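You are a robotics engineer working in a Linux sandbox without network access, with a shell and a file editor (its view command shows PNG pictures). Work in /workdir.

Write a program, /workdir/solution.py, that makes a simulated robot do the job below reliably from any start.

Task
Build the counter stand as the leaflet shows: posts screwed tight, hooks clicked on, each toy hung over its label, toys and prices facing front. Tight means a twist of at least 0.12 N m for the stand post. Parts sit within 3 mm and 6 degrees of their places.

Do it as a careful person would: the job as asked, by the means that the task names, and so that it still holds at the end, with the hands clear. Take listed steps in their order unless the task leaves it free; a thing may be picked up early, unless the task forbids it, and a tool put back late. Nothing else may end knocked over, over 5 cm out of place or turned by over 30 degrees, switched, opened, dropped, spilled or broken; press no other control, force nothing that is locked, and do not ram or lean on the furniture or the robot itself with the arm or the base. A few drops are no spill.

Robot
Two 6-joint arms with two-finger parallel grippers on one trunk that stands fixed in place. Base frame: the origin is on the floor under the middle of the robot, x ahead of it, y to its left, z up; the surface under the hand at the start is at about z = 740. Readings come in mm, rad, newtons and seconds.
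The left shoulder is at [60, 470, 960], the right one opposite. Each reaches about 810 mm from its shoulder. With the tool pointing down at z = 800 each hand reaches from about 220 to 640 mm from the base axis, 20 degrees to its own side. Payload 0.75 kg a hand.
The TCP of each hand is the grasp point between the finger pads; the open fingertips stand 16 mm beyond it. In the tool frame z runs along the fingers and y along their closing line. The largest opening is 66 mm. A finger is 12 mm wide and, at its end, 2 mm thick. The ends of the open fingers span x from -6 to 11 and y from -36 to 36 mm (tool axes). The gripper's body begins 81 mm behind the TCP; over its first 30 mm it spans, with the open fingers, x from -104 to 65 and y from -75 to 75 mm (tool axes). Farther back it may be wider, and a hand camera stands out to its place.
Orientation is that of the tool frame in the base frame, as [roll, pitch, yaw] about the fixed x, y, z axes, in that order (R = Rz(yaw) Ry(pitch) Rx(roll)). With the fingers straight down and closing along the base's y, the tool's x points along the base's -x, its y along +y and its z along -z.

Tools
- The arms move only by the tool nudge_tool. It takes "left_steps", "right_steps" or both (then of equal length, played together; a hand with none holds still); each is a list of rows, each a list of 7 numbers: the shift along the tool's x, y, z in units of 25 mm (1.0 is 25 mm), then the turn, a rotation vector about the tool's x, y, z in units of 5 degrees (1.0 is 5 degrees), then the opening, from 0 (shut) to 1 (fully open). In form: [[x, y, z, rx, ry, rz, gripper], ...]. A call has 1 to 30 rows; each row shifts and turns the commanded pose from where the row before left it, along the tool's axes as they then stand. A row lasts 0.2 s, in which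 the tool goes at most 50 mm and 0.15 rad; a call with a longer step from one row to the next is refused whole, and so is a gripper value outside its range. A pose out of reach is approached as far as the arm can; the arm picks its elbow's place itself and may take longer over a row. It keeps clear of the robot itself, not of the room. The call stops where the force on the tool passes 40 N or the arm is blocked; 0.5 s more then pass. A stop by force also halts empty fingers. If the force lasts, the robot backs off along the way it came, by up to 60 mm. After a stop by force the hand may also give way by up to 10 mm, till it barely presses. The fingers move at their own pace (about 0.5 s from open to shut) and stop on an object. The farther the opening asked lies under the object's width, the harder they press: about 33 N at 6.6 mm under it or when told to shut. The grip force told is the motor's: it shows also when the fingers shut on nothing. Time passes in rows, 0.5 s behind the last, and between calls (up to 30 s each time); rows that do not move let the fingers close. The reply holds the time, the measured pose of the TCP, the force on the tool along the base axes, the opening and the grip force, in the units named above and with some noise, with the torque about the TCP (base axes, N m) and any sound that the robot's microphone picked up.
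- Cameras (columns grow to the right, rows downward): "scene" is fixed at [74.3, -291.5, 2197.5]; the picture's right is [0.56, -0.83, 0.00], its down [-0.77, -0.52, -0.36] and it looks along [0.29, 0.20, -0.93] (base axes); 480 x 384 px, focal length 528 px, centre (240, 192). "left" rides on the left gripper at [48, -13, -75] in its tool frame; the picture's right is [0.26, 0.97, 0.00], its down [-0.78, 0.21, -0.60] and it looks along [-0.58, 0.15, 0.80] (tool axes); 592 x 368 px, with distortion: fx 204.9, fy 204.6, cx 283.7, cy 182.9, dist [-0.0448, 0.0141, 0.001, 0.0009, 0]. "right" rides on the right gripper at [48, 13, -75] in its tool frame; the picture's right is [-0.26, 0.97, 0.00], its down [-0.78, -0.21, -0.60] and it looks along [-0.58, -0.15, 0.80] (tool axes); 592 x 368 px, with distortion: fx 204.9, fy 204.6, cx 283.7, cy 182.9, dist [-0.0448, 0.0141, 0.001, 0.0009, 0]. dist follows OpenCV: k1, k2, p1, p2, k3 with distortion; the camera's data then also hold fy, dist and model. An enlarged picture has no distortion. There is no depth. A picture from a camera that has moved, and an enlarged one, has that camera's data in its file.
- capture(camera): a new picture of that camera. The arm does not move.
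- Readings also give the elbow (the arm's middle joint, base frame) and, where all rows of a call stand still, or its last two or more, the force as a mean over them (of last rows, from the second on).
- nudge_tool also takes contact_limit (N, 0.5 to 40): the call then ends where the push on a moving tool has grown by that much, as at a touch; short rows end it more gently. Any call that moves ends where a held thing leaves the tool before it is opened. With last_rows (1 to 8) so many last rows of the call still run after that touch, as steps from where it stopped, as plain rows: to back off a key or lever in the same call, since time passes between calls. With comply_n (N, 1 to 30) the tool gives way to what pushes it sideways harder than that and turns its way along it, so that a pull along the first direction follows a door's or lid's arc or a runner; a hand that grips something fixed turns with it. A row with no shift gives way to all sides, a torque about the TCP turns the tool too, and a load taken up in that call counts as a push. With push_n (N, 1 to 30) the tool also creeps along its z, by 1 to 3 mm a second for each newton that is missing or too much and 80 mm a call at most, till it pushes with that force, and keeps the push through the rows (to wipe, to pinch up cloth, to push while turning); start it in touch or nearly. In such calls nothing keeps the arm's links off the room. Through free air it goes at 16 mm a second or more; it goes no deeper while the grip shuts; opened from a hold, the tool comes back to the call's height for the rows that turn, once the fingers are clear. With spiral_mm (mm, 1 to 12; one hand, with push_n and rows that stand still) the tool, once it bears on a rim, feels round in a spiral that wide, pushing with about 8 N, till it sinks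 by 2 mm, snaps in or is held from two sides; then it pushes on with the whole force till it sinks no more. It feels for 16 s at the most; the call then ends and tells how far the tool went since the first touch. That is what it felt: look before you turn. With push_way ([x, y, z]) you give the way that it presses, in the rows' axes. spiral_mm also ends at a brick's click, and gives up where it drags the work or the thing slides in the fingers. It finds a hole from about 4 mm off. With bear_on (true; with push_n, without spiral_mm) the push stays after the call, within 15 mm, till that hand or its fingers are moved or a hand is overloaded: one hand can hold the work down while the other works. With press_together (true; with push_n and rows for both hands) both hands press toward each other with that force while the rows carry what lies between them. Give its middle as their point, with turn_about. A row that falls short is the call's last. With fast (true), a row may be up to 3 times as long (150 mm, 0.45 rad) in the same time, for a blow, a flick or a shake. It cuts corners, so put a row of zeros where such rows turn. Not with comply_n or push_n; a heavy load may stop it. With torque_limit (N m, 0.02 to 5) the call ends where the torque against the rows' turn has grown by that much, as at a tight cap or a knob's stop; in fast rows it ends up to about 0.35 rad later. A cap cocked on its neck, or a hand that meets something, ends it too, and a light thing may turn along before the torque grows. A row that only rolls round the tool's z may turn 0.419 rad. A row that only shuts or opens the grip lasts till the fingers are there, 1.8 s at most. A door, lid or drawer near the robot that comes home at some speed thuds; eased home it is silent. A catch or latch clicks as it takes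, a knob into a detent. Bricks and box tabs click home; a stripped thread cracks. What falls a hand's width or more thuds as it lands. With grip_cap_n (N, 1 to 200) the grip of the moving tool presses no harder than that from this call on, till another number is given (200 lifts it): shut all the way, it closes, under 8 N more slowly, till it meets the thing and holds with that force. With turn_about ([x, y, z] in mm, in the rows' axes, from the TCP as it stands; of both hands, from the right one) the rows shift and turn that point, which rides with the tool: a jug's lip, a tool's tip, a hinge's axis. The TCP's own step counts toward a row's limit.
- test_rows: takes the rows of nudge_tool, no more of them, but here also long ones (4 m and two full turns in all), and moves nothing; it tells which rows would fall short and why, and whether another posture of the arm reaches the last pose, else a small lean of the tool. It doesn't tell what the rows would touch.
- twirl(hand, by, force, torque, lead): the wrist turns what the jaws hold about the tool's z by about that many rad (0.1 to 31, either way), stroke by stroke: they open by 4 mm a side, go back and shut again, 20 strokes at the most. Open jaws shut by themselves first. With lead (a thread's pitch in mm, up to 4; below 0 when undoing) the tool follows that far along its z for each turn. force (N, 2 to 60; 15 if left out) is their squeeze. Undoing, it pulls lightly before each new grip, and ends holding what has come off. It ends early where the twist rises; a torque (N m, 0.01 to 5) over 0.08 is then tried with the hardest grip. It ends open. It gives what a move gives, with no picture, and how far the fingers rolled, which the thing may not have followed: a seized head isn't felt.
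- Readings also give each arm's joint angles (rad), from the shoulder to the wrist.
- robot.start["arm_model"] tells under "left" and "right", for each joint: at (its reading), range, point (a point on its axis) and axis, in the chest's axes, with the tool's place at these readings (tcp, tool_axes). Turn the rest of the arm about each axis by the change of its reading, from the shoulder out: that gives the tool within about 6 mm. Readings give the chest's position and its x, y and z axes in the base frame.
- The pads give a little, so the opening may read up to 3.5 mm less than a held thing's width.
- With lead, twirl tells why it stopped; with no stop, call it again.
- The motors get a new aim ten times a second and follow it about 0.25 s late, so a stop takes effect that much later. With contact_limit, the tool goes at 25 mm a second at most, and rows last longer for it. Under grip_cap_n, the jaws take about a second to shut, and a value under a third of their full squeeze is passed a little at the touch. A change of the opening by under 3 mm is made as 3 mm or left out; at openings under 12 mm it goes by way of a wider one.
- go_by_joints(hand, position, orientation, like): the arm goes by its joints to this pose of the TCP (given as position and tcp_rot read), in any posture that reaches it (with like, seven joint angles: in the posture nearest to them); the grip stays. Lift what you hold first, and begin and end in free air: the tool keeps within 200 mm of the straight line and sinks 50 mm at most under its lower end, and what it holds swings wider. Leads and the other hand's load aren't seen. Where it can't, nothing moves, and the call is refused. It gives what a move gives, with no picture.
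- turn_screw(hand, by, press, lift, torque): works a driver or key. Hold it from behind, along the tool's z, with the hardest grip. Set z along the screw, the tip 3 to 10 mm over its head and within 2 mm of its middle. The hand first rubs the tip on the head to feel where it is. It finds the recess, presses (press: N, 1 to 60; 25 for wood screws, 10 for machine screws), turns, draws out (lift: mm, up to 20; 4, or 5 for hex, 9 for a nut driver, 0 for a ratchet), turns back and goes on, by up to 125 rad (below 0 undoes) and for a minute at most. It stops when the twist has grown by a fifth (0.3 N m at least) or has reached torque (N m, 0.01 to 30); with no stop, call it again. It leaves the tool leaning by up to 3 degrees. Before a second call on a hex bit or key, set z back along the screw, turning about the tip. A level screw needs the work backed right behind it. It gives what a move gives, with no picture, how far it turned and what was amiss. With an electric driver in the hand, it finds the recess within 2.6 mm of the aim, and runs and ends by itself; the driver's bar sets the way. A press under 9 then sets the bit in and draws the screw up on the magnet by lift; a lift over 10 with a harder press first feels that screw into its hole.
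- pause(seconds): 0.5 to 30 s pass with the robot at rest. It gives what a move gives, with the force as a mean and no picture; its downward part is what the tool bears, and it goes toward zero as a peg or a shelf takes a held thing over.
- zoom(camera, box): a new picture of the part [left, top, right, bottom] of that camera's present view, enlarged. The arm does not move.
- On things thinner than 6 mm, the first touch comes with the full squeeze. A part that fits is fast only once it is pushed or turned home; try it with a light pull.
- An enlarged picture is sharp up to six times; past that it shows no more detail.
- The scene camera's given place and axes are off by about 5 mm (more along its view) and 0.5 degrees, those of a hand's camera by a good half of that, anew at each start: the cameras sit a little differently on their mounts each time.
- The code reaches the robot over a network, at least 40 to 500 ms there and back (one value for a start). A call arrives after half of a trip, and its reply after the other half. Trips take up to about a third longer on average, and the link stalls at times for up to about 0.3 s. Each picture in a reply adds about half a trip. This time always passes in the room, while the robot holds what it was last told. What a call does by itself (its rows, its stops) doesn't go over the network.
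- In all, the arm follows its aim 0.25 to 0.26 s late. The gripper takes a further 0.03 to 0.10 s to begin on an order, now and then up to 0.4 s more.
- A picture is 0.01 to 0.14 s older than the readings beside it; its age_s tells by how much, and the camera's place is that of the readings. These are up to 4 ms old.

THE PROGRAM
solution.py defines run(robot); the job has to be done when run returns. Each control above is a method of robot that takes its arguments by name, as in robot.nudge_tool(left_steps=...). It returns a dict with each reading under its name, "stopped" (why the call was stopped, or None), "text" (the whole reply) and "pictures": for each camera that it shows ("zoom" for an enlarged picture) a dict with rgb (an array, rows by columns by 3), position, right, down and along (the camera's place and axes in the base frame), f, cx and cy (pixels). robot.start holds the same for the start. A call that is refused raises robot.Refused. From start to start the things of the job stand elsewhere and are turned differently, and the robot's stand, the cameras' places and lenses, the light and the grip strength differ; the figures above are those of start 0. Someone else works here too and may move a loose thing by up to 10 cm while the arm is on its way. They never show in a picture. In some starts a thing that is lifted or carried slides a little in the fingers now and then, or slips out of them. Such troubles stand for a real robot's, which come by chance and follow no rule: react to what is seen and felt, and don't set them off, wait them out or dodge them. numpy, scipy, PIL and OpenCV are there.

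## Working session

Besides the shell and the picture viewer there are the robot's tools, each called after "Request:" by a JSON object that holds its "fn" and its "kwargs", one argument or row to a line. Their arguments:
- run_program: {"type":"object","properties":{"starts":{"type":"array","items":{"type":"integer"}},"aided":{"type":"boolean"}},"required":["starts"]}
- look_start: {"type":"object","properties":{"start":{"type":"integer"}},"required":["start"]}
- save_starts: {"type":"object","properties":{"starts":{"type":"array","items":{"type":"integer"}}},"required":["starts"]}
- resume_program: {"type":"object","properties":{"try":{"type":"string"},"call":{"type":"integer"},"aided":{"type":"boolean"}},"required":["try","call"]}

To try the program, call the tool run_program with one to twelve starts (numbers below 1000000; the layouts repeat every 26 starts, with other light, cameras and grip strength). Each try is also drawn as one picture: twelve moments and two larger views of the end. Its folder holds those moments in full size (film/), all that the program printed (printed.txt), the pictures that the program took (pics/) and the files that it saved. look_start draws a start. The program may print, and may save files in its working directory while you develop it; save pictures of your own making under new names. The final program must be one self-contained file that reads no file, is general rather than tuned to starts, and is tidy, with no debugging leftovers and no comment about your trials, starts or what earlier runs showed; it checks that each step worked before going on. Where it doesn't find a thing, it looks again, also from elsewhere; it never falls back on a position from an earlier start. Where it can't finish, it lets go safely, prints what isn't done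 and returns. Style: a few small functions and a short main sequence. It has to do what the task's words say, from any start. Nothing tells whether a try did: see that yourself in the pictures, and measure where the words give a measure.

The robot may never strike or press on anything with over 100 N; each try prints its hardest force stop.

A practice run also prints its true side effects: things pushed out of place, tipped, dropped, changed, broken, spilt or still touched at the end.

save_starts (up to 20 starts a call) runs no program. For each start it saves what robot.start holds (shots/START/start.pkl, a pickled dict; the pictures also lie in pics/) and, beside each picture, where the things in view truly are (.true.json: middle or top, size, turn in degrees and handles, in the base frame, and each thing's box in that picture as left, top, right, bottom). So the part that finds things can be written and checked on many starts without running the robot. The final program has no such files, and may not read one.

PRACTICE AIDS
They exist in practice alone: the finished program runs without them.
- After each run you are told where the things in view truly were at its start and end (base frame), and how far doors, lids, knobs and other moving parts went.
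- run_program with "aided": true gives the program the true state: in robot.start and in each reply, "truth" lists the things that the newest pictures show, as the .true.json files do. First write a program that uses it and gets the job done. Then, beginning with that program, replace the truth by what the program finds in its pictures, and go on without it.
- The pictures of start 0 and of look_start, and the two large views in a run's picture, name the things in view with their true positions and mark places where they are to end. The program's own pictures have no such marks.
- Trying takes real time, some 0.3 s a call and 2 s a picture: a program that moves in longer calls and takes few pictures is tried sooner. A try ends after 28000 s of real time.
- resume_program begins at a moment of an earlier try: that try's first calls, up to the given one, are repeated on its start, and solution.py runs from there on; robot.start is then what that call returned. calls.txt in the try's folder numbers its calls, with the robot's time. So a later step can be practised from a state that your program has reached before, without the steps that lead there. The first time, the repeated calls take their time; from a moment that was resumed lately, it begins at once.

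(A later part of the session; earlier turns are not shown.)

```bash
cd /workdir && ls && cat src/00_head.py src/10_geometry.py src/20_shapes.py
```

```text
__pycache__
build.py
dev
lg
mont.py
pics
runs
shots
solution.py
src
start0
tmp
truthlib.py
"""Builds the counter toy stand of the leaflet with two soft arms.

All places (the arms' links, the cameras, the parts) are frames of one Kalman filter, which is fed by fitting the
parts' known outlines to enlarged pictures. Each part is found, picked, handed over if need be, set into its place
and looked at again. Lengths are in mm and angles in rad; a part's front is its -y and its top its +z.
"""
import itertools
from dataclasses import dataclass

import cv2
import numpy as np
from numpy.lib.stride_tricks import sliding_window_view
from numpy.linalg import inv, norm
from scipy.sparse.csgraph import dijkstra
from scipy.spatial import ConvexHull
from scipy.spatial.transform import Rotation

DEG = np.pi / 180
X, Y, Z = np.eye(3)
TABLE = 740.0
RANDOM = np.random.default_rng(0)


class Mishap(Exception):
    """A step did not go as it should."""
# ------------------------------------------------------------------------------------------------------- geometry

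def unit(vector):
    vector = np.asarray(vector, float)
    return vector / (norm(vector, axis=-1, keepdims=True) + 1e-12)


def pose(place=(0, 0, 0), turn=(0, 0, 0)):
    """Rigid transform from a shift and a rotation vector. Like the functions below, it also takes stacks."""
    place, turn = np.broadcast_arrays(place, turn)
    result = np.zeros(place.shape[:-1] + (4, 4))
    result[..., :3, :3] = Rotation.from_rotvec(1.0 * turn.reshape(-1, 3)).as_matrix().reshape(place.shape + (3,))
    result[..., :3, 3], result[..., 3, 3] = place, 1
    return result


def facing(place, z, y):
    """The pose at `place` that has the given z axis, and its y axis as near to `y` as can be."""
    z, x = unit(z), unit(np.cross(y, z))
    top = np.stack(np.broadcast_arrays(x, np.cross(z, x), z, place), -1)
    return np.concatenate([top, 0 * top[..., :1, :] + [0, 0, 0, 1]], -2)


def screw(motion):
    """The pose that a twist (three shifts, three turns) leads to."""
    half = pose(turn=motion[..., 3:] / 2)
    return half @ pose(motion[..., :3], motion[..., 3:] / 2)


def turn_of(transform):
    return Rotation.from_matrix(transform[..., :3, :3]).as_rotvec()


def twist_of(transform):
    turn = turn_of(transform)
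    return np.concatenate([Rotation.from_rotvec(-turn / 2).apply(transform[..., :3, 3]), turn], -1)


def apply(transform, points):
    moved = np.atleast_2d(points) @ transform[..., :3, :3].swapaxes(-1, -2) + transform[..., None, :3, 3]
    return moved[..., 0, :] if np.ndim(points) == 1 else moved


def adjoint(transform):
    """The matrix that takes twists from the transform's inner axes to its outer ones."""
    x, y, z = transform[:3, 3]
    result = np.zeros((6, 6))
    result[:3, :3] = result[3:, 3:] = transform[:3, :3]
    result[:3, 3:] = np.array([[0, -z, y], [z, 0, -x], [-y, x, 0]]) @ transform[:3, :3]
    return result


def line(start, end, step):
    """Poses along the straight line from one pose to another, both included, about `step` mm apart."""
    shift, turn = end[:3, 3] - start[:3, 3], turn_of(inv(start) @ end)
    part = np.linspace(0, 1, 2 + int(max(norm(shift), 330 * norm(turn)) / step))[:, None]
    return pose(part * shift) @ start @ pose(turn=part * turn)


def scatter(shift, turn):
    """Covariance of a twist, from standard deviations in mm and in degrees."""
    return np.diag(np.r_[np.ones(3) * shift, np.ones(3) * turn * DEG] ** 2)
# --------------------------------------------------------------------------------------------------------- shapes

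class Shape:
    """Convex solids with printed outlines (`marks`) on them. `clear` solids are in the way but don't show."""

    def __init__(self, solids, marks=(), clear=()):
        hulls = [ConvexHull(corners) for corners in [*solids, *clear]]
        edges = [(hull.points[np.delete(corners, k)], hull.equations[[face, other], :3], number < len(solids))
                 for number, hull in enumerate(hulls) for face, corners in enumerate(hull.simplices)
                 for k, other in enumerate(hull.neighbors[face])
                 if other > face and hull.equations[face, :3] @ hull.equations[other, :3] < 0.9995]
        edges += [(corners[[k - 1, k]], [normal, normal / 2], True)
                  for corners, normal in marks for k in range(len(corners))]
        self.ends, self.normals, self.shows = (np.array(column) for column in zip(*edges))
        self.sharp = (self.normals[:, 0] * self.normals[:, 1]).sum(1) < 0.8
        planes = [np.unique(hull.equations.round(4), axis=0) for hull in hulls]
        self.planes, self.opaque = np.vstack(planes), len(solids)
        self.first = np.cumsum([0] + [len(some) for some in planes[:-1]])
        self.low, self.high = self.ends.min((0, 1)), self.ends.max((0, 1))
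        self.middle, self.radius = (self.low + self.high) / 2, norm(self.high - self.low) / 2

    def distance(self, points):
        """Lower bound of each point's distance from the shape, negative inside."""
        return np.maximum.reduceat(self.planes[:, :3] @ points.T + self.planes[:, 3:], self.first).min(0)

    def hides(self, points, eye, grown):
        """Which points the shape, grown by so many mm, hides from the eye."""
        slope = (eye - points) @ self.planes[:, :3].T + 1e-9
        cut = (grown - points @ self.planes[:, :3].T - self.planes[:, 3]) / slope
        enters = np.maximum.reduceat(np.where(slope < 0, cut, 0), self.first, 1).clip(0)
        leaves = np.minimum.reduceat(np.where(slope > 0, cut, 1), self.first, 1).clip(None, 1)
        return (enters < leaves)[:, :self.opaque].any(1)

    def outline(self, eye, count):
        """Points spread evenly over the edges that the eye sees, and the edges' directions there."""
        faces = np.einsum("ijk,ik->ij", self.normals, eye - self.ends[:, 0]) > 0
        start, end = self.ends[self.shows & faces.any(1) & (self.sharp | ~faces.all(1))].swapaxes(0, 1)
        length = norm(unit(start - eye) - unit(end - eye), axis=1) + 1e-9
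        total = np.cumsum(length)
        along = (np.arange(count) + 0.5) / count * total[-1]
        edge = np.searchsorted(total, along)
        points = start[edge] + (end - start)[edge] * ((total[edge] - along) / length[edge])[:, None]
        seen = ~self.hides(points, eye, -0.12)
        return points[seen], unit(end - start)[edge[seen]]

    def balls(self, step):
        """Small balls (x, y, z, radius) that stand for the shape when it is carried past other things."""
        edges = [np.linspace(start, end, 2 + int(2 * norm(end - start) / step)) for start, end in self.ends]
        grid = box(*(np.linspace(low, high, 3 + 2 * int((high - low) / step / 5))
                     for low, high in zip(self.low, self.high)))
        points = np.vstack([*edges, grid[self.distance(grid) < 0]])
        kept = np.unique((points / step).round(), axis=0, return_index=True)[1]
        return np.c_[points[kept], np.full(len(kept), step / 3)]


def box(xs, ys, zs):
    return np.array(list(itertools.product(xs, ys, zs)), float)


def both(value):
    return -value, value


def lathe(profile, x=0.0, y=0.0, sides=20):
    angles = np.arange(sides) * 2 * np.pi / sides
    return np.array([(x + r * np.cos(angle), y + r * np.sin(angle), z) for r, z in profile for angle in angles])


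def prism(outline, axis, *levels):
    return np.vstack([np.insert(np.array(outline, float), axis, level, 1) for level in levels])


def rod(start, end, radius):
    way = np.subtract(end, start)
    return apply(facing(start, way, X), lathe([(radius, 0), (radius, norm(way))], sides=12))


def oblong(us, vs, radius=0.0):
    """Outline of a rectangle, with rounded corners if a radius is given."""
    centres = box(np.subtract(us, both(radius)), np.subtract(vs, both(radius)), [0])[[3, 1, 0, 2], :2]
    return [centre + radius * np.array([np.cos(angle), np.sin(angle)]) for k, centre in enumerate(centres)
            for angle in (k + np.linspace(0, 1, 4 if radius else 1)) * np.pi / 2]


SLOTS = (-127.5, -42.5, 42.5, 127.5)
STUDS = both(172.0)
BASE = Shape([box(both(192), both(68), (0, 12)), *(lathe([(4, 11), (4, 24), (3, 25)], x, 42) for x in STUDS)],
             [(prism(oblong((x - 33, x + 33), (-60, -24)), 2, 12), Z) for x in SLOTS])
POST = Shape([lathe([(14, 0), (14, 15.5), (10, 19)]), lathe([(10, 19), (10, 142)]),
              lathe([(6, 142), (6, 211), (3, 220)])])
BAR = Shape([box(both(180), (-13.5, -10), (0, 22)), *(lathe([(10, 0), (10, 50)], x) for x in STUDS),
             *(prism([(x + s * 13.5, 22), (x + s * 16, 25), (x + s * 18, 25), (x + s * 19, 22)], 1, -13.5, -10)
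               for x in SLOTS for s in both(1))],
            [*((lathe([(6.3, z)], x), way) for x in STUDS for z, way in ((0, -Z), (50, Z))),
             *((prism(oblong((x - 10.5, x + 10.5), (2, 18)), 1, -13.5), -Y) for x in SLOTS)])
HEADER = Shape([box(both(162), both(2), (0, 60)), *(lathe([(10, 0), (10, 29), (7, 32)], x) for x in STUDS)])
HOOK = Shape([prism([(-5.3, 3), (-2.3, 3), (-2.3, -17), (-4.7, -20), (-5.3, -20)], 0, -12, 12),
              prism([(5.3, 3), (2.3, 3), (2.3, -12), (4.7, -15), (5.3, -15)], 0, -12, 12),
              box(both(12), both(5.3), (0, 3)),
              rod((0, -5.3, -15.7), (0, -67.3, -15.7), 1.5), rod((0, -67.3, -15.7), (0, -76.3, -10.7), 1.5),
              rod((0, -4.3, -0.8), (0, -14.3, 11.8), 1.5), rod((0, -14.3, 11.8), (0, -80, 11.8), 1.5),
              prism([(-8, 9), (8, 9), (8, 24), (6, 28), (-6, 28), (-8, 24)], 1, -82.7, -80)])
CARD = Shape([prism(oblong(both(36), both(56), 5), 1, -0.8, 0.8)],
             [(prism(oblong(both(13), (38, 47), 3.4), 1, 0.8 * side), side * Y) for side in both(1)],
             [box(both(25), (-21.2, -0.8), (-42, 16))])
PRICE = Shape([box(both(26), both(5.5), (0, 26))])
POST_HOLDER = Shape([box(both(65), both(30), (0, 14))])

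FINGER_SECTIONS = [(15, (-1, 8.5), (-0.5, 1.4)), (-28, (-16, 18), (3, 19.3)), (-47, (-33, 25), (3.6, 23)),
                   (-80, (-25, 17), (4, 23))]
FINGERS = [Shape([np.vstack([box(xs, side * np.array(ys), [z]) for z, xs, ys in pair])
                  for pair in itertools.pairwise(FINGER_SECTIONS)]) for side in both(1)]
FINGERTIPS = Shape([np.vstack([box(xs, side * (33 + np.array(ys)), [z]) for z, xs, ys in FINGER_SECTIONS[:2]])
                    for side in both(1)])
PALM = Shape([box((-32, 22), both(75), (-105, -78)), box((20, 65), both(27), (-115, -71)),
              box((-104, -30), both(25), (-135, -92)), box((-40, 22), both(27), (-215, -100))])
FOREARM = Shape([box(both(25), both(32), (-320, 15))])
UPPER_ARM = Shape([box(both(25), both(35), (-20, 320)), box((0, 85), both(35), (275, 325))])
ROOM = [Shape([box((-500, 1500), both(1500), (600, TABLE))]), Shape([box((-500, 178), both(620), (600, 836))]),
        *(Shape([box((-60, 140), (y - 85, y + 85), (830, 990))]) for y in both(470))]
```

```bash
cd /workdir && cat src/30_belief.py src/40_vision.py
```

```text
# ----------------------------------------------------------------------------------------- where things are believed

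class Belief:
    """One Kalman filter over the small errors of all frames."""

    def __init__(self):
        self.frames, self.cov = [], np.zeros((0, 0))

    def update(self, jacobian, weight, pull):
        """Takes in a measurement of `jacobian @ errors`, given as an information matrix and vector."""
        shared = self.cov @ jacobian.T
        gain = shared @ inv(np.eye(6) + weight @ jacobian @ shared)
        self.cov -= gain @ weight @ shared.T
        self.cov = (self.cov + self.cov.T) / 2
        for frame, step in zip(self.frames, screw((gain @ pull).reshape(-1, 6))):
            frame.local = frame.local @ step


class Frame:
    """A pose that hangs on a parent frame (None: the room) by an uncertain transform and a known joint."""

    def __init__(self, belief, parent, local, cov):
        self.belief, self.parent, self.local, self.joint = belief, parent, local, np.eye(4)
        self.rows = slice(len(belief.cov), len(belief.cov) + 6)
        belief.frames.append(self)
        belief.cov = np.pad(belief.cov, (0, 6))
        self.loosen(cov)

    @property
    def pose(self):
        return (self.parent.pose @ self.local if self.parent else self.local) @ self.joint

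    def jacobian(self):
        result = self.parent.jacobian() if self.parent else np.zeros((6, len(self.belief.cov)))
        result[:, self.rows] = adjoint(self.pose @ self.joint.T)
        return result

    def seen_from(self, other):
        """The pose in the other frame, its covariance in its own axes, and its Jacobian by all errors."""
        own = self.pose
        jacobian = adjoint(inv(own)) @ (self.jacobian() - (other.jacobian() if other else 0))
        return inv(other.pose) @ own if other else own, jacobian @ self.belief.cov @ jacobian.T, jacobian

    def loosen(self, cov, axes=None):
        """Adds uncertainty, given in the frame's own axes or in those of a pose in the room."""
        change = np.eye(6) if axes is None else adjoint(inv(self.pose) @ axes)
        self.belief.cov[self.rows, self.rows] += change @ cov @ change.T

    def fade(self, kept):
        self.belief.cov[self.rows] *= kept
        self.belief.cov[:, self.rows] *= kept

    def put(self, parent, local, cov, axes=None):
        """Forgets all about this frame and starts anew."""
        self.parent, self.local = parent, local
        self.fade(0)
        self.loosen(cov, axes)

    def hang_on(self, parent):
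        """Makes the frame move with another one from now on."""
        self.local, cov, jacobian = self.seen_from(parent)
        self.parent, shared = parent, jacobian @ self.belief.cov
        shared[:, self.rows] = cov
        self.belief.cov[self.rows], self.belief.cov[:, self.rows] = shared, shared.T


class Body(Frame):
    """A thing on the table. It counts as an obstacle only while it is `known` where it is."""

    def __init__(self, belief, name, shape):
        super().__init__(belief, None, np.eye(4), scatter(0, 0))
        self.name, self.shape, self.known = name, shape, False

    @property
    def middle(self):
        return apply(self.pose, self.shape.middle)
# ------------------------------------------------------------------------------------- fitting outlines to pictures

DIRECTIONS = 8
LIGHT = ((np.arange(256) / 255) ** 2.2).astype("f4")


def camera_pose(data):
    left, _, right = np.linalg.svd(np.array([data["right"], data["down"], data["along"]]).T)
    return np.r_[np.c_[left @ right, data["position"]], [[0, 0, 0, 1]]]


def edge_maps(rgb):
    """For each of some directions, how surely (0 to 255) an edge runs that way near each pixel."""
    tone = cv2.GaussianBlur(np.sqrt(rgb.astype("f4") + 10) * 20, (0, 0), 0.9)
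    dx, dy = cv2.Sobel(tone, -1, 1, 0, scale=1 / 8), cv2.Sobel(tone, -1, 0, 1, scale=1 / 8)
    xx, xy, yy = (cv2.transform(product, np.ones((1, 3))) for product in (dx * dx, dx * dy, dy * dy))
    sure, maps = 255 * (xx + yy) / (xx + yy + 9), []
    for angle in np.arange(DIRECTIONS, dtype="f4") * np.pi / DIRECTIONS:
        share = (xx * np.sin(angle) ** 2 - xy * np.sin(2 * angle) + yy * np.cos(angle) ** 2) / (xx + yy + 1e-3)
        response = (sure * np.square(np.square(share))).astype("u1")
        maps.append(cv2.GaussianBlur(cv2.dilate(response, np.ones((3, 3), "u1")), (0, 0), 1))
    return np.array(maps)


def direction_of(steps):
    return np.rint(np.arctan2(steps[..., 1], steps[..., 0]) * DIRECTIONS / np.pi).astype(int) % DIRECTIONS


@dataclass
class Fit:
    """A pose in the camera, the share of the outline that shows there, and the pose's information matrix."""
    pose: np.ndarray
    share: float = 0.0
    weight: np.ndarray = None
    surprise: float = 0.0


class Picture:
    """An enlarged picture, which is free of distortion."""

    def __init__(self, data):
        self.rgb, self.focal, self.centre = data["rgb"], data["f"], np.array([data["cx"], data["cy"]]) - 0.5
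        self.size = np.array(self.rgb.shape[1::-1])
        self.light, self.maps = cv2.GaussianBlur(LIGHT[self.rgb], (0, 0), 0.6), {}

    def project(self, points):
        return points[..., :2] / points[..., 2:].clip(1) * self.focal + self.centre

    def holds(self, points):
        pixels = self.project(points)
        return (points[:, 2] > 35) & (pixels > 3).all(1) & (pixels < self.size - 4).all(1)

    def light_at(self, pixels):
        return cv2.remap(self.light, pixels.astype("f4"), None, cv2.INTER_CUBIC, borderMode=cv2.BORDER_REPLICATE)

    def flow(self, placed, points):
        """How the pixels of a body's points move with a twist of the body."""
        seen = apply(placed, points)
        shift = (placed[:2, :3] - (seen[:, :2] / seen[:, 2:])[..., None] * placed[2, :3]) / seen[:, 2:, None]
        return self.focal * np.concatenate([shift, np.cross(points[:, None], shift)], -1)

    def outline(self, shape, placed, screens, count):
        """At most `count` points of a shape's outline that lie in the picture and behind none of the screens."""
        points, ways = shape.outline(inv(placed)[:3, 3], 4 * count)
        kept = np.flatnonzero(self.holds(apply(placed, points)))
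        kept = kept[::1 + len(kept) // (2 * count)]
        kept = kept[~hidden(apply(placed, points[kept]), np.zeros(3), screens)]
        kept = kept[np.linspace(0, len(kept) - 1, min(count, len(kept))).astype(int)]
        return points[kept], ways[kept]

    def nearest_edges(self, pixels, normals, reach):
        """How far along each normal the likeliest edge lies, and how sure (0 to 1) it is."""
        offsets = np.arange(-reach - 1, reach + 1.1, 0.5)
        lanes = [self.light_at((pixels + side * normals[:, ::-1] * [1, -1])[:, None]
                               + normals[:, None] * offsets[:, None]) for side in (-1.5, 0, 1.5)]
        light = sum(lanes) / 3
        slope = norm(light[:, 2:] - light[:, :-2], axis=2)
        before, peak, after = slope[:, :-2], slope[:, 1:-1], slope[:, 2:]
        across = peak - norm(lanes[2] - lanes[0], axis=2)[:, 2:-2] / 3
        contrast = across.clip(0) * 116 / (light[:, 2:-2].mean(2).clip(0) + 0.003) ** 0.545
        sure = ((peak > before) & (peak >= after) & (contrast > 2.5)) * contrast / (contrast + 12)
        best = np.arange(len(pixels)), (sure * np.exp(-(offsets[2:-2] / reach) ** 2)).argmax(1)
        exact = offsets[2:-2] + ((before - after) / np.minimum(before + after - 2 * peak, -1e-6)).clip(-1, 1) / 4
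        return exact[best], sure[best]

    def search(self, shape, placed, cov, screens, count):
        """Tries poses round the given one, each at all shifts near by. Returns (score, pose) of the best few."""
        points, ways = self.outline(shape, placed, screens, 100)
        if len(points) < 15:
            return []
        flow = self.flow(placed, points)
        warp = flow - flow.mean(0)
        wander = 2 * np.sqrt(np.linalg.eigvalsh(flow.mean(0) @ cov @ flow.mean(0).T)[-1]) + 3
        scale = int(np.clip(max(np.sqrt((warp @ cov * warp).sum() / len(warp)) / 3, wander / 16) + 0.5, 1, 6))
        reach = min(int(wander / scale) + 1, 24)
        if scale not in self.maps:
            small = cv2.resize(self.rgb, None, fx=1 / scale, fy=1 / scale, interpolation=cv2.INTER_AREA)
            self.maps[scale] = edge_maps(small)
        side = 2 * reach + 1
        windows = sliding_window_view(np.pad(self.maps[scale], [(0, 0), (side, side), (side, side)]),
                                      (side, side), axis=(1, 2))
        draws = RANDOM.multivariate_normal(np.zeros(6), cov, count, check_valid="ignore")
        tried = placed @ screw(draws * np.linspace(0, 2, count)[:, None] ** 0.5)
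        seen = apply(tried, points)
        pixels = self.project(seen)
        directions = direction_of(self.project(apply(tried, points + ways)) - pixels)
        cells = (((pixels + 0.5) // scale).astype(int) + reach + 1).clip(0, np.array(windows.shape[2:0:-1]) - 1)
        results = []
        for trial, way, cell, depth in zip(tried, directions, cells, seen[..., 2].mean(1)):
            _, score, _, spot = cv2.minMaxLoc(windows[way, cell[:, 1], cell[:, 0]].sum(0, dtype="u2"))
            trial[:2, 3] += (np.array(spot) - reach) * scale * depth / self.focal
            results.append((score / 255 / len(points), trial))
        return self.distinct(results, points, 2 * scale)

    def distinct(self, results, points, apart):
        """The best three of some (score, pose) whose points lie so many pixels apart."""
        results = sorted(results, key=lambda result: -result[0])
        pixels, kept = [self.project(apply(placed, points)) for _, placed in results], []
        for k, (score, _) in enumerate(results):
            if len(kept) < 3 and score > 0.85 * results[0][0] and all(
                    norm(pixels[k] - pixels[other], axis=1).mean() > apart for other in kept):
                kept.append(k)
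        return [results[k] for k in kept]

    def refine(self, shape, placed, expected, cov, screens):
        """Pulls an outline that lies nearly right onto the picture's edges."""
        points, ways = self.outline(shape, placed, screens, 220)
        if len(points) < 25:
            return Fit(placed)
        stiffness = inv(cov)
        blur = np.hypot(0.4, 0.15 * self.focal / apply(placed, points)[:, 2].mean())
        for reach in (5, 4, 3, 2, 2):
            pixels = self.project(apply(placed, points))
            normals = unit(self.project(apply(placed, points + 0.1 * ways)) - pixels)[:, ::-1] * [1, -1]
            offsets, sure = self.nearest_edges(pixels, normals, reach)
            flow = np.einsum("ij,ijk->ik", normals, self.flow(placed, points))
            error, left = twist_of(inv(expected) @ placed), offsets
            for _ in range(4):
                trust = sure / (1 + (left / max(reach / 3, blur)) ** 2) * 30 / len(points) / blur ** 2
                weight = flow.T * trust @ flow
                step = np.linalg.solve(weight + stiffness, flow.T @ (trust * offsets) - stiffness @ error)
                left = offsets - flow @ step
            placed = placed @ screw(step)
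        error = twist_of(inv(expected) @ placed)
        share = np.mean(np.minimum(3 * sure, 1) / (1 + (left / (2 * blur)) ** 4))
        return Fit(placed, share, weight, error @ stiffness @ error)

    def fit(self, shape, expected, cov, screens):
        """The likeliest pose of a shape, given where it is expected in the camera and how surely."""
        found, corners = [(0, expected)], box(*zip(shape.low, shape.high))
        flow = self.flow(expected, corners[apply(expected, corners)[:, 2] > 35])
        warp = flow - flow.sum(0) / max(len(flow), 1)
        rounds = 1 + np.digitize((warp @ cov * warp).sum() / 8, [4 ** 2, 14 ** 2, 50 ** 2])
        for k in range(rounds):
            found = self.distinct([result for _, placed in found for result in
                                   self.search(shape, placed, cov / 8 ** k, screens, 30 if k else 30 * rounds)],
                                  corners, 3)
        fits = [self.refine(shape, placed, expected, cov, screens) for _, placed in found + [(0, expected)]]
        return max(fits, key=lambda fit: fit.share - 0.01 * fit.surprise, default=Fit(expected))


def hidden(points, eye, screens):
    """Which points lie behind one of the screens (shape, pose) for the eye."""
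    result = np.zeros(len(points), bool)
    rays = unit(points - eye)
    for shape, placed in screens:
        middle = apply(placed, shape.middle) - eye
        near = ~result & (middle @ middle - (rays @ middle).clip(0) ** 2 < (shape.radius + 1) ** 2)
        if near.any():
            back = inv(placed)
            result[near] = shape.hides(apply(back, points[near]), apply(back, eye), 0.8)
    return result
```

```bash
cd /workdir && cat src/50_arm.py src/60_world.py
```

```text
# ------------------------------------------------------------------------------------------------------- the arms

AXES = [2, 1, 1, 2, 1, 2]
LINKS = pose([(0, 0, 0), (0, 0, 0), (59.55, 0, 300), (0, 0, 300), (0, 0, 0), (0, 0, 0), (0, 0, 199.7)])
SPINS = np.pad(np.cross(np.eye(3), np.eye(3)[AXES, None]), [(0, 0), (0, 1), (0, 1)])
LOWEST, HIGHEST = np.array([-2.4, -1.5, 0.55, -3.0, 0.22, -3.0]), np.array([2.4, 1.2, 2.85, 3.0, 2.15, 3.0])
STIFFNESS = np.array([43, 265, 227, 78, 37, 10.4]) * 1000
WEIGHTS = [(1, 7.8, (20, 0, 200)), (2, 4.9, (0, 0, 100)), (3, 3.9, (0, 0, -50)), (5, 6.9, (-9, 0, 91))]
CAMERA_PLACES = {"left": (48.2, -13.0, -74.8), "right": (48.05, 12.55, -75.4)}
WOBBLE = scatter(0.45, 0.08)
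WIDEST = 66.0


def bends(joints):
    joints = joints[..., None, None]
    return np.eye(4) + np.sin(joints) * SPINS + (1 - np.cos(joints)) * (SPINS @ SPINS)


def chain(links, joints):
    """The poses of the six links and of the tool."""
    turns, poses = bends(joints), [np.eye(4)]
    for k in range(6):
        poses.append(poses[-1] @ links[k] @ turns[..., k, :, :])
    return poses[1:] + [poses[-1] @ links[6]]


def joints_for(tool):
    """Joint angles of an ideal arm, elbow up and wrist bent forward, for a tool pose given from its shoulder."""
    x, y, z = np.moveaxis(tool[..., :3, 3] - LINKS[6, 2, 3] * tool[..., :3, 2], -1, 0)
    upper, fore, crook = norm(LINKS[2, :3, 3]), LINKS[3, 2, 3], np.arctan2(LINKS[2, 0, 3], LINKS[2, 2, 3])
    elbow = np.arccos(np.clip((x * x + y * y + z * z - upper ** 2 - fore ** 2) / (2 * upper * fore), -1, 1))
    lean = np.arctan2(np.hypot(x, y), z) - np.arctan2(fore * np.sin(elbow), upper + fore * np.cos(elbow))
    joints = np.stack([np.arctan2(y, x), lean - crook, elbow + crook, 0 * x, 0 * x, 0 * x], -1)
    rest = chain(LINKS, joints)[2][..., :3, :3].swapaxes(-1, -2) @ tool[..., :3, :3]
    joints[..., 3] = np.arctan2(rest[..., 1, 2], rest[..., 0, 2])
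    joints[..., 4] = np.arccos(rest[..., 2, 2].clip(-1, 1))
    joints[..., 5] = np.arctan2(rest[..., 2, 1], -rest[..., 2, 0])
    return joints


def levers(links, point):
    """The joints' torques for a unit force at a point and for a unit torque."""
    axes = np.stack([link[..., :3, axis] for link, axis in zip(links, AXES)], -2)
    return np.cross(axes, point[..., None, :] - np.stack([link[..., :3, 3] for link in links[:6]], -2)), axes


def leeway(joints):
    return np.minimum(joints - LOWEST, HIGHEST - joints).min(-1)


def finger_balls():
    depths, *sides = np.array([(-z, *xs, *ys) for z, xs, ys in FINGER_SECTIONS]).T
    balls, z = [], 14.0
    while z > -75:
        left, right, inner, outer = (np.interp(-z, depths, side) for side in sides)
        r = (outer - inner) / 2
        balls += [(x, inner + r, z, r)
                  for x in np.linspace(left + 0.7 * r, right - 0.7 * r, 2 + int((right - left) / (2 * r + 3)))]
        z -= r + 2
    return np.vstack([balls, np.multiply(balls, [1, -1, 1, 1])])


FINGER_BALLS = finger_balls()
PALM_BALLS = np.array([*((x, y, -92, 19) for x in (-18, 8) for y in range(-63, 64, 21)),
                       *((x, y, z, 20) for x, z in [(51, -85), (45, -105), (-90, -106), (-90, -122), (-60, -108)]
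                         for y in both(13)), *((-8, 0, z, 40) for z in (-125, -160, -200))], float)


def hand_balls(width):
    fingers = FINGER_BALLS + np.sign(FINGER_BALLS) * [0, 0.5, 0, 0] * np.asarray(width)[..., None, None]
    return np.concatenate([fingers, 0 * fingers[..., :1, :] + PALM_BALLS], -2)


def hand_shapes(tool, width):
    return [(PALM, tool)] + [(finger, tool @ pose(y * Y)) for finger, y in zip(FINGERS, both(width / 2))]


def moved(transform, balls):
    centres = apply(transform, balls[..., :3])
    return np.concatenate([centres, 0 * centres[..., :1] + balls[..., 3:]], -1)


def clearance(balls, obstacles, enough=30.0):
    """For each set of balls, its least distance from the obstacles (shape, pose), but no more than `enough`."""
    flat = balls.reshape(-1, 4)
    gaps, columns = np.full(len(flat), enough), flat.T.copy()
    reach = columns[3] + enough
    for shape, placed in obstacles:
        axes = placed[:3, :3]
        middle, half = axes @ shape.middle + placed[:3, 3], abs(axes) @ (shape.high - shape.middle)
        near = np.flatnonzero(abs(columns[2] - middle[2]) < reach + half[2])
        for k in (1, 0):
            near = near[abs(columns[k, near] - middle[k]) < reach[near] + half[k]]
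        if len(near):
            found = shape.distance((flat[near, :3] - placed[:3, 3]) @ axes) - flat[near, 3]
            gaps[near] = np.minimum(gaps[near], found)
    return gaps.reshape(balls.shape[:-1]).min(-1)


class Camera(Frame):
    def __init__(self, belief, name, data, arm=None):
        self.name, self.arm, self.told = name, arm, camera_pose(data)
        self.focal, self.centre = data["f"], np.array([data["cx"], data["cy"]])
        self.size = np.array(data["rgb"].shape[1::-1])
        if arm:
            self.told = pose(CAMERA_PLACES[name], turn_of(inv(arm.tool.pose) @ self.told))
        super().__init__(belief, arm and arm.tool, self.told, scatter(2.5, 0.3) if arm else scatter((5, 5, 10), 0.5))


class Arm:
    """An arm whose true geometry is learnt from pictures, and whose sag and stiction are learnt as it moves."""

    def __init__(self, world, side):
        self.world, self.side, self.sign = world, side, 1 if side == "left" else -1
        self.shoulder = pose((60, 470 * self.sign, 960))
        self.links = [Frame(world.belief, None, self.shoulder, scatter(7, (0.4, 0.4, 1)))]
        for link, axis, offset in zip(LINKS[1:], AXES[1:], (0.7, 0.7, 3, 3, 3)):
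            cov = scatter(1, 0.2 + offset * np.eye(3)[axis])
            self.links.append(Frame(world.belief, self.links[-1], link, cov))
        self.tool = Frame(world.belief, self.links[-1], LINKS[6], WOBBLE)
        self.read(world.robot.start)
        self.camera = Camera(world.belief, side, world.robot.start["pictures"][side], self)
        self.aim, self.astray, self.goal = self.reading, True, self.joints
        self.opening, self.held = WIDEST, None
        self.give = np.array([[0, -1.5, -1, 0, 0, 0], [0, -2.4, -2.7, -13, -7, 0], [4.5, 11, 6.7, 2, 2, 5]]).T / 1000
        self.give_cov = np.eye(3) * (abs(self.give[:, None]) / 4 + [0.002, 0, 0]) ** 2

    def read(self, reply):
        turn = Rotation.from_euler("xyz", reply[self.side + "_tcp_rot"]).as_rotvec()
        self.reading, self.width = pose(reply[self.side + "_position"], turn), reply[self.side + "_width"]
        self.force, self.moment = (np.array(reply[self.side + name]) for name in ("_wrist_force", "_moment"))
        self.bend_to(self.reading)

    def bend_to(self, reading):
        self.joints = joints_for(inv(self.shoulder) @ reading)
        for link, bend in zip(self.links, bends(self.joints)):
            link.joint = bend

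    @property
    def other(self):
        return next(arm for arm in self.world.arms if arm is not self)

    def poses(self, joints):
        return chain([frame.local for frame in (*self.links, self.tool)], joints)

    def solve(self, tool):
        """Joint angles for true tool poses; those out of reach come out with no leeway."""
        back = inv(self.links[0].local)
        joints = ideal = joints_for(back @ tool)
        for _ in range(3):
            joints = (joints + ideal - joints_for(back @ self.poses(joints)[6]) + np.pi) % (2 * np.pi) - np.pi
        return np.where(leeway(ideal)[..., None] > -0.12, joints, ideal)

    def shapes(self, joints=None, width=None):
        links = self.poses(self.joints if joints is None else joints)
        hand = hand_shapes(links[6], self.width if width is None else width)
        return [(UPPER_ARM, links[1]), (FOREARM, links[3])] + hand

    def room(self, joints, obstacles, width=None, load=None):
        """How far the arm, and the balls of a load in its tool, stay from the obstacles and from the arm itself."""
        links = self.poses(joints)
        hand = moved(links[6], hand_balls(self.width if width is None else width))
        if load is not None:
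            hand = np.concatenate([moved(links[6], load), hand], -2)
        fore = moved(links[3], np.array([(0, 0, z, 40) for z in range(-300, 0, 50)]))
        inside = (hand[..., :-3, :3] - links[3][..., None, :3, 3]) @ links[3][..., :3, :3] - FOREARM.middle
        own = (abs(inside) - FOREARM.high + FOREARM.middle).max(-1) - hand[..., :-3, 3] + 20
        return np.minimum(clearance(np.concatenate([hand, fore], -2), obstacles), own.min(-1))

    def load(self):
        return moved(self.held.local, self.held.balls) if self.held else None

    def give_terms(self, joints, ways):
        links = chain(LINKS, joints)
        gravity = sum(-weight * levers(links, apply(links[k], point))[0][..., 2] * (np.arange(6) <= k)
                      for k, weight, point in WEIGHTS) / 1000
        return np.stack(np.broadcast_arrays(1.0, gravity, ways), -1)

    def command(self, joints, ways=0.0):
        """What the motors have to be told for joints that move these ways to get to these angles."""
        return joints + (self.give * self.give_terms(joints, ways)).sum(-1)

    def play(self, commands, **options):
        aims = [self.aim]
        for aim in self.shoulder @ chain(LINKS, commands)[6]:
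            aims.extend(line(aims[-1], aim, 49)[1:])
        steps = inv(aims[:-1]) @ np.array(aims[1:])
        rows = np.c_[steps[:, :3, 3] / 25, turn_of(steps) / (5 * DEG), np.full(len(steps), self.opening / WIDEST)]
        for some in np.array_split(rows, 1 + (len(rows) - 1) // 30):
            self.send(some.tolist(), **options)
        self.aim = aims[-1]

    def send(self, rows, **options):
        reply = self.world.call("nudge_tool", **{self.side + "_steps": rows}, **options)
        if reply["stopped"]:
            self.aim, self.astray, self.goal = self.reading, True, self.joints
            raise Mishap(reply["stopped"])

    def grip(self, opening, **options):
        self.opening = float(np.clip(opening, 0, WIDEST))
        self.send([[0.0] * 6 + [self.opening / WIDEST]], **options)

    def follow(self, path, pace=40.0, push=0.0, free=True):
        """Goes along a path of joint angles at `pace` mm a row. `push` is added to the motors' aims at its end."""
        path = np.vstack([np.linspace(a, b, 16) for a, b in itertools.pairwise(path)])
        tools = chain(LINKS, path)[6]
        steps = twist_of(inv(tools[:-1]) @ tools[1:])
        lengths = np.max([norm(steps[:, :3], axis=1), 330 * norm(steps[:, 3:], axis=1),
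                          200 * abs(np.diff(path, axis=0)).max(1)], 0) + 1e-6
        gone = np.cumsum(lengths) - lengths / 2
        rows = np.r_[0, np.cumsum(lengths / np.minimum(pace, 10 + np.minimum(gone, gone[-1] - gone)))]
        times = np.linspace(0, rows[-1], 2 + int(rows[-1]))
        joints = np.array([np.interp(times, rows, column) for column in path.T]).T
        ways = np.tanh(np.diff(joints, axis=0) / 0.0003)
        commands = self.command(np.vstack([joints, joints[[-1] * 3]]), np.vstack([ways[0], ways, ways[[-1, -1]], 0 * ways[0]]))
        commands[-4:] += push
        self.play(commands)
        self.goal = joints[-1]
        self.arrive(norm(joints[-1] - joints[0]), ways[-1], free)

    def arrive(self, distance, ways, free):
        """Forgets what held only for the last posture, and learns from where the joints came to rest."""
        kept = np.exp(-distance / 0.8)
        self.tool.local = LINKS[6] @ screw(kept * twist_of(inv(LINKS[6]) @ self.tool.local))
        self.tool.fade(kept)
        self.tool.loosen((1 - kept ** 2) * WOBBLE)
        self.give_cov[:, 0, 0] += (1 - kept ** 2) * 0.0015 ** 2 + 0.0004 ** 2
        if free:
            terms = self.give_terms(self.goal, ways)
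            shared = (self.give_cov @ terms[..., None])[..., 0]
            gain = shared * (abs(ways) > 0.8)[:, None] / ((shared * terms).sum(1) + 0.0025 ** 2)[:, None]
            self.give += gain * (self.goal - self.joints).clip(-0.02, 0.02)[:, None]
            self.give_cov -= gain[..., None] * shared[:, None]

    def glide(self, tool, pace=12.0, **options):
        """Moves the tool along a straight line."""
        path = self.solve(line(self.tool.pose, tool, 10))
        if leeway(path).min() < -0.03 or abs(np.diff(path, axis=0)).max() > 0.5:
            raise Mishap(f"the {self.side} arm cannot follow a straight line here")
        self.follow(path, pace, **options)

    def settle(self, tool, point=(0, 0, 0), within=1.2):
        """Brings the tool, in free air, to a pose near by, until the given point of it is there."""
        for _ in range(5):
            miss = inv(tool) @ self.tool.pose
            if norm(apply(miss, point) - point) < within and norm(turn_of(miss)) < within / 120:
                return
            self.glide(tool)
            within *= 1.1

    def route(self, goal):
        """A short clear path of joint angles to the goal, found on a road map that grows as needed."""
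        obstacles, load = self.world.obstacles(self), self.load()
        ends = np.array([self.joints, goal])
        tools, gaps = self.poses(ends)[6], self.room(ends, obstacles, load=load)

        def is_clear(joints):
            away = norm(self.poses(joints)[6][:, None, :3, 3] - tools[:, :3, 3], axis=2)
            needed = np.minimum(np.minimum(gaps - 1, 0.7 * gaps) + 0.2 * (away - 30).clip(0), 25).min(1)
            return self.room(joints, obstacles, load=load) > needed

        nodes, checked = ends, {}
        for spread in (0, 0.5, 1, 1, 1.5, 2, 3):
            shifts = RANDOM.normal(0, 50 * spread, (10, 1, 3)) + np.linspace(40, 220, 10)[:, None, None] * Z
            between = ends[0] + RANDOM.random((12, 1)) * (ends[1] - ends[0]) - [0, 0.4 * spread, 0, 0, 0, 0]
            new = np.vstack([self.solve((pose(shifts[::1 if spread else 3]) @ tools).reshape(-1, 4, 4)),
                             between + RANDOM.normal(0, 0.3 * spread, between.shape)][:2 if spread else 1])
            new = new[leeway(new) > 0]
            nodes = np.vstack([nodes, new[is_clear(new)]]) if len(new) else nodes
            lengths = norm((nodes[:, None] - nodes) * [600, 600, 450, 200, 250, 150], axis=2) + 30
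            for _ in range(60):
                for edge in [edge for edge in checked if not checked[edge]]:
                    lengths[edge] = lengths[edge[::-1]] = 0
                before, way = dijkstra(lengths, indices=1, return_predecessors=True)[1], [0]
                while before[way[-1]] >= 0:
                    way.append(before[way[-1]])
                if len(way) == 1:
                    break
                for a, b in itertools.pairwise(way):
                    if (a, b) not in checked:
                        checked[a, b] = is_clear(np.linspace(nodes[a], nodes[b], int(lengths[a, b] / 22) + 3)).all()
                    if not checked[a, b]:
                        break
                else:
                    return nodes[way]
        raise Mishap(f"no clear way for the {self.side} arm")

    def travel(self, goal):
        """Goes through free air to the given joint angles."""
        if self.astray:
            command = self.command(self.joints)
            self.aim, self.astray = self.shoulder @ chain(LINKS, command)[6], False
            like = np.insert(command * np.where(np.equal(AXES, 2), -self.sign, 1), 2, 0)
            self.world.call("go_by_joints", hand=self.side, position=self.aim[:3, 3].tolist(), like=like.tolist(),
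                            orientation=Rotation.from_matrix(self.aim[:3, :3]).as_euler("xyz").tolist())
        self.follow(self.route(goal))
# ------------------------------------------------------------------------------------------------------- the world

class World:
    """The robot and all that is known about the table."""

    def __init__(self, robot):
        self.robot, self.belief, self.bodies, self.heard = robot, Belief(), [], ""
        self.arms = [Arm(self, side) for side in ("left", "right")]
        self.scene = Camera(self.belief, "scene", robot.start["pictures"]["scene"])

    def call(self, control, **arguments):
        try:
            reply = getattr(self.robot, control)(**arguments)
        except self.robot.Refused as refusal:
            raise Mishap(str(refusal)) from refusal
        if "left_position" in reply:
            self.heard += reply["text"]
            for arm in self.arms:
                arm.read(reply)
        return reply

    def things(self, *without):
        return [(body.shape, body.pose) for body in self.bodies if body.known and body not in without]

    def obstacles(self, arm, *without):
        return [(shape, np.eye(4)) for shape in ROOM] + self.things(arm.held, *without) + arm.other.shapes()

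    def screens(self, camera, *without):
        arms = [part for arm in self.arms for part in arm.shapes() if arm is not camera.arm or part[0] is not PALM]
        return [(ROOM[1], np.eye(4))] + self.things(*without) + arms

    def snap(self, camera, centre, radius):
        """An enlarged picture of what lies within `radius` of `centre`."""
        seen = apply(inv(camera.pose), centre)
        depth = max(seen[2], 10)
        share = np.clip(radius * camera.focal * norm(seen) / depth ** 2 / camera.size[1], 1 / 12, 1 / 2)
        half = camera.size * share
        return self.zoom(camera, np.clip(seen[:2] / depth * camera.focal + camera.centre, half, camera.size - half), half)

    def zoom(self, camera, pixel, half):
        data = self.call("zoom", camera=camera.name, box=np.r_[pixel - half, pixel + half].tolist())["pictures"]["zoom"]
        if camera.arm:
            camera.arm.bend_to(camera_pose(data) @ inv(camera.told))
        return Picture(data)

    def measure(self, camera, picture, body, screens=None, least=0.55):
        """Fits a body to a fresh picture and, if it is there, takes its pose in."""
        expected, cov, jacobian = body.seen_from(camera)
        about = adjoint(pose(body.shape.middle))
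        cov = 1.5 * cov + about @ scatter(0.7, 0.25) @ about.T
        back = inv(camera.pose)
        screens = [(shape, back @ placed) for shape, placed in (self.screens(camera, body) if screens is None else screens)]
        fit = picture.fit(body.shape, expected, cov, screens)
        if fit.share < least or fit.surprise > 30:
            return False
        self.belief.update(jacobian, fit.weight, (fit.weight + inv(cov)) @ twist_of(inv(expected) @ fit.pose))
        return True

    def look(self, camera, centre, radius, *bodies):
        picture = self.snap(camera, centre, radius)
        return [self.measure(camera, picture, body) for body in bodies]

    def view(self, arm, spots, wanted, distance=250.0):
        """Brings an arm's camera to where it sees the spots, from about the wanted direction and distance."""
        centre, count = spots.mean(0), 1500
        ways = unit(unit(wanted) + RANDOM.normal(0, 1, (count, 3)) * RANDOM.random((count, 1)))
        distances = distance * np.exp(RANDOM.normal(0.1, 0.3, count))
        eyes = centre + ways * distances[:, None]
        cameras = facing(eyes, -ways, RANDOM.normal(0, 1, (count, 3))) @ pose(turn=RANDOM.normal(-0.3 * X, (0.08, 0.2, 0), (count, 3)))
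        joints = arm.solve(cameras @ inv(arm.camera.local))
        costs = 3 * norm(ways - unit(wanted), axis=1) + 2 * abs(np.log(distances / distance))
        costs += 0.4 * norm(joints - arm.joints, axis=1)
        order = [k for k in np.argsort(costs) if leeway(joints[k]) > 0.05][:240]
        obstacles = self.obstacles(arm)
        screens = [part for part in obstacles if part[0].distance(apply(inv(part[1]), spots)).min() > 2]
        for some in np.array_split(order, 1 + len(order) // 20) if order else []:
            for k in some[arm.room(joints[some], obstacles, load=arm.load()) > 28]:
                if hidden(spots, eyes[k], screens).mean() < 0.25:
                    return arm.travel(joints[k])
        raise Mishap(f"the {self.side} camera finds no place to look from")
```

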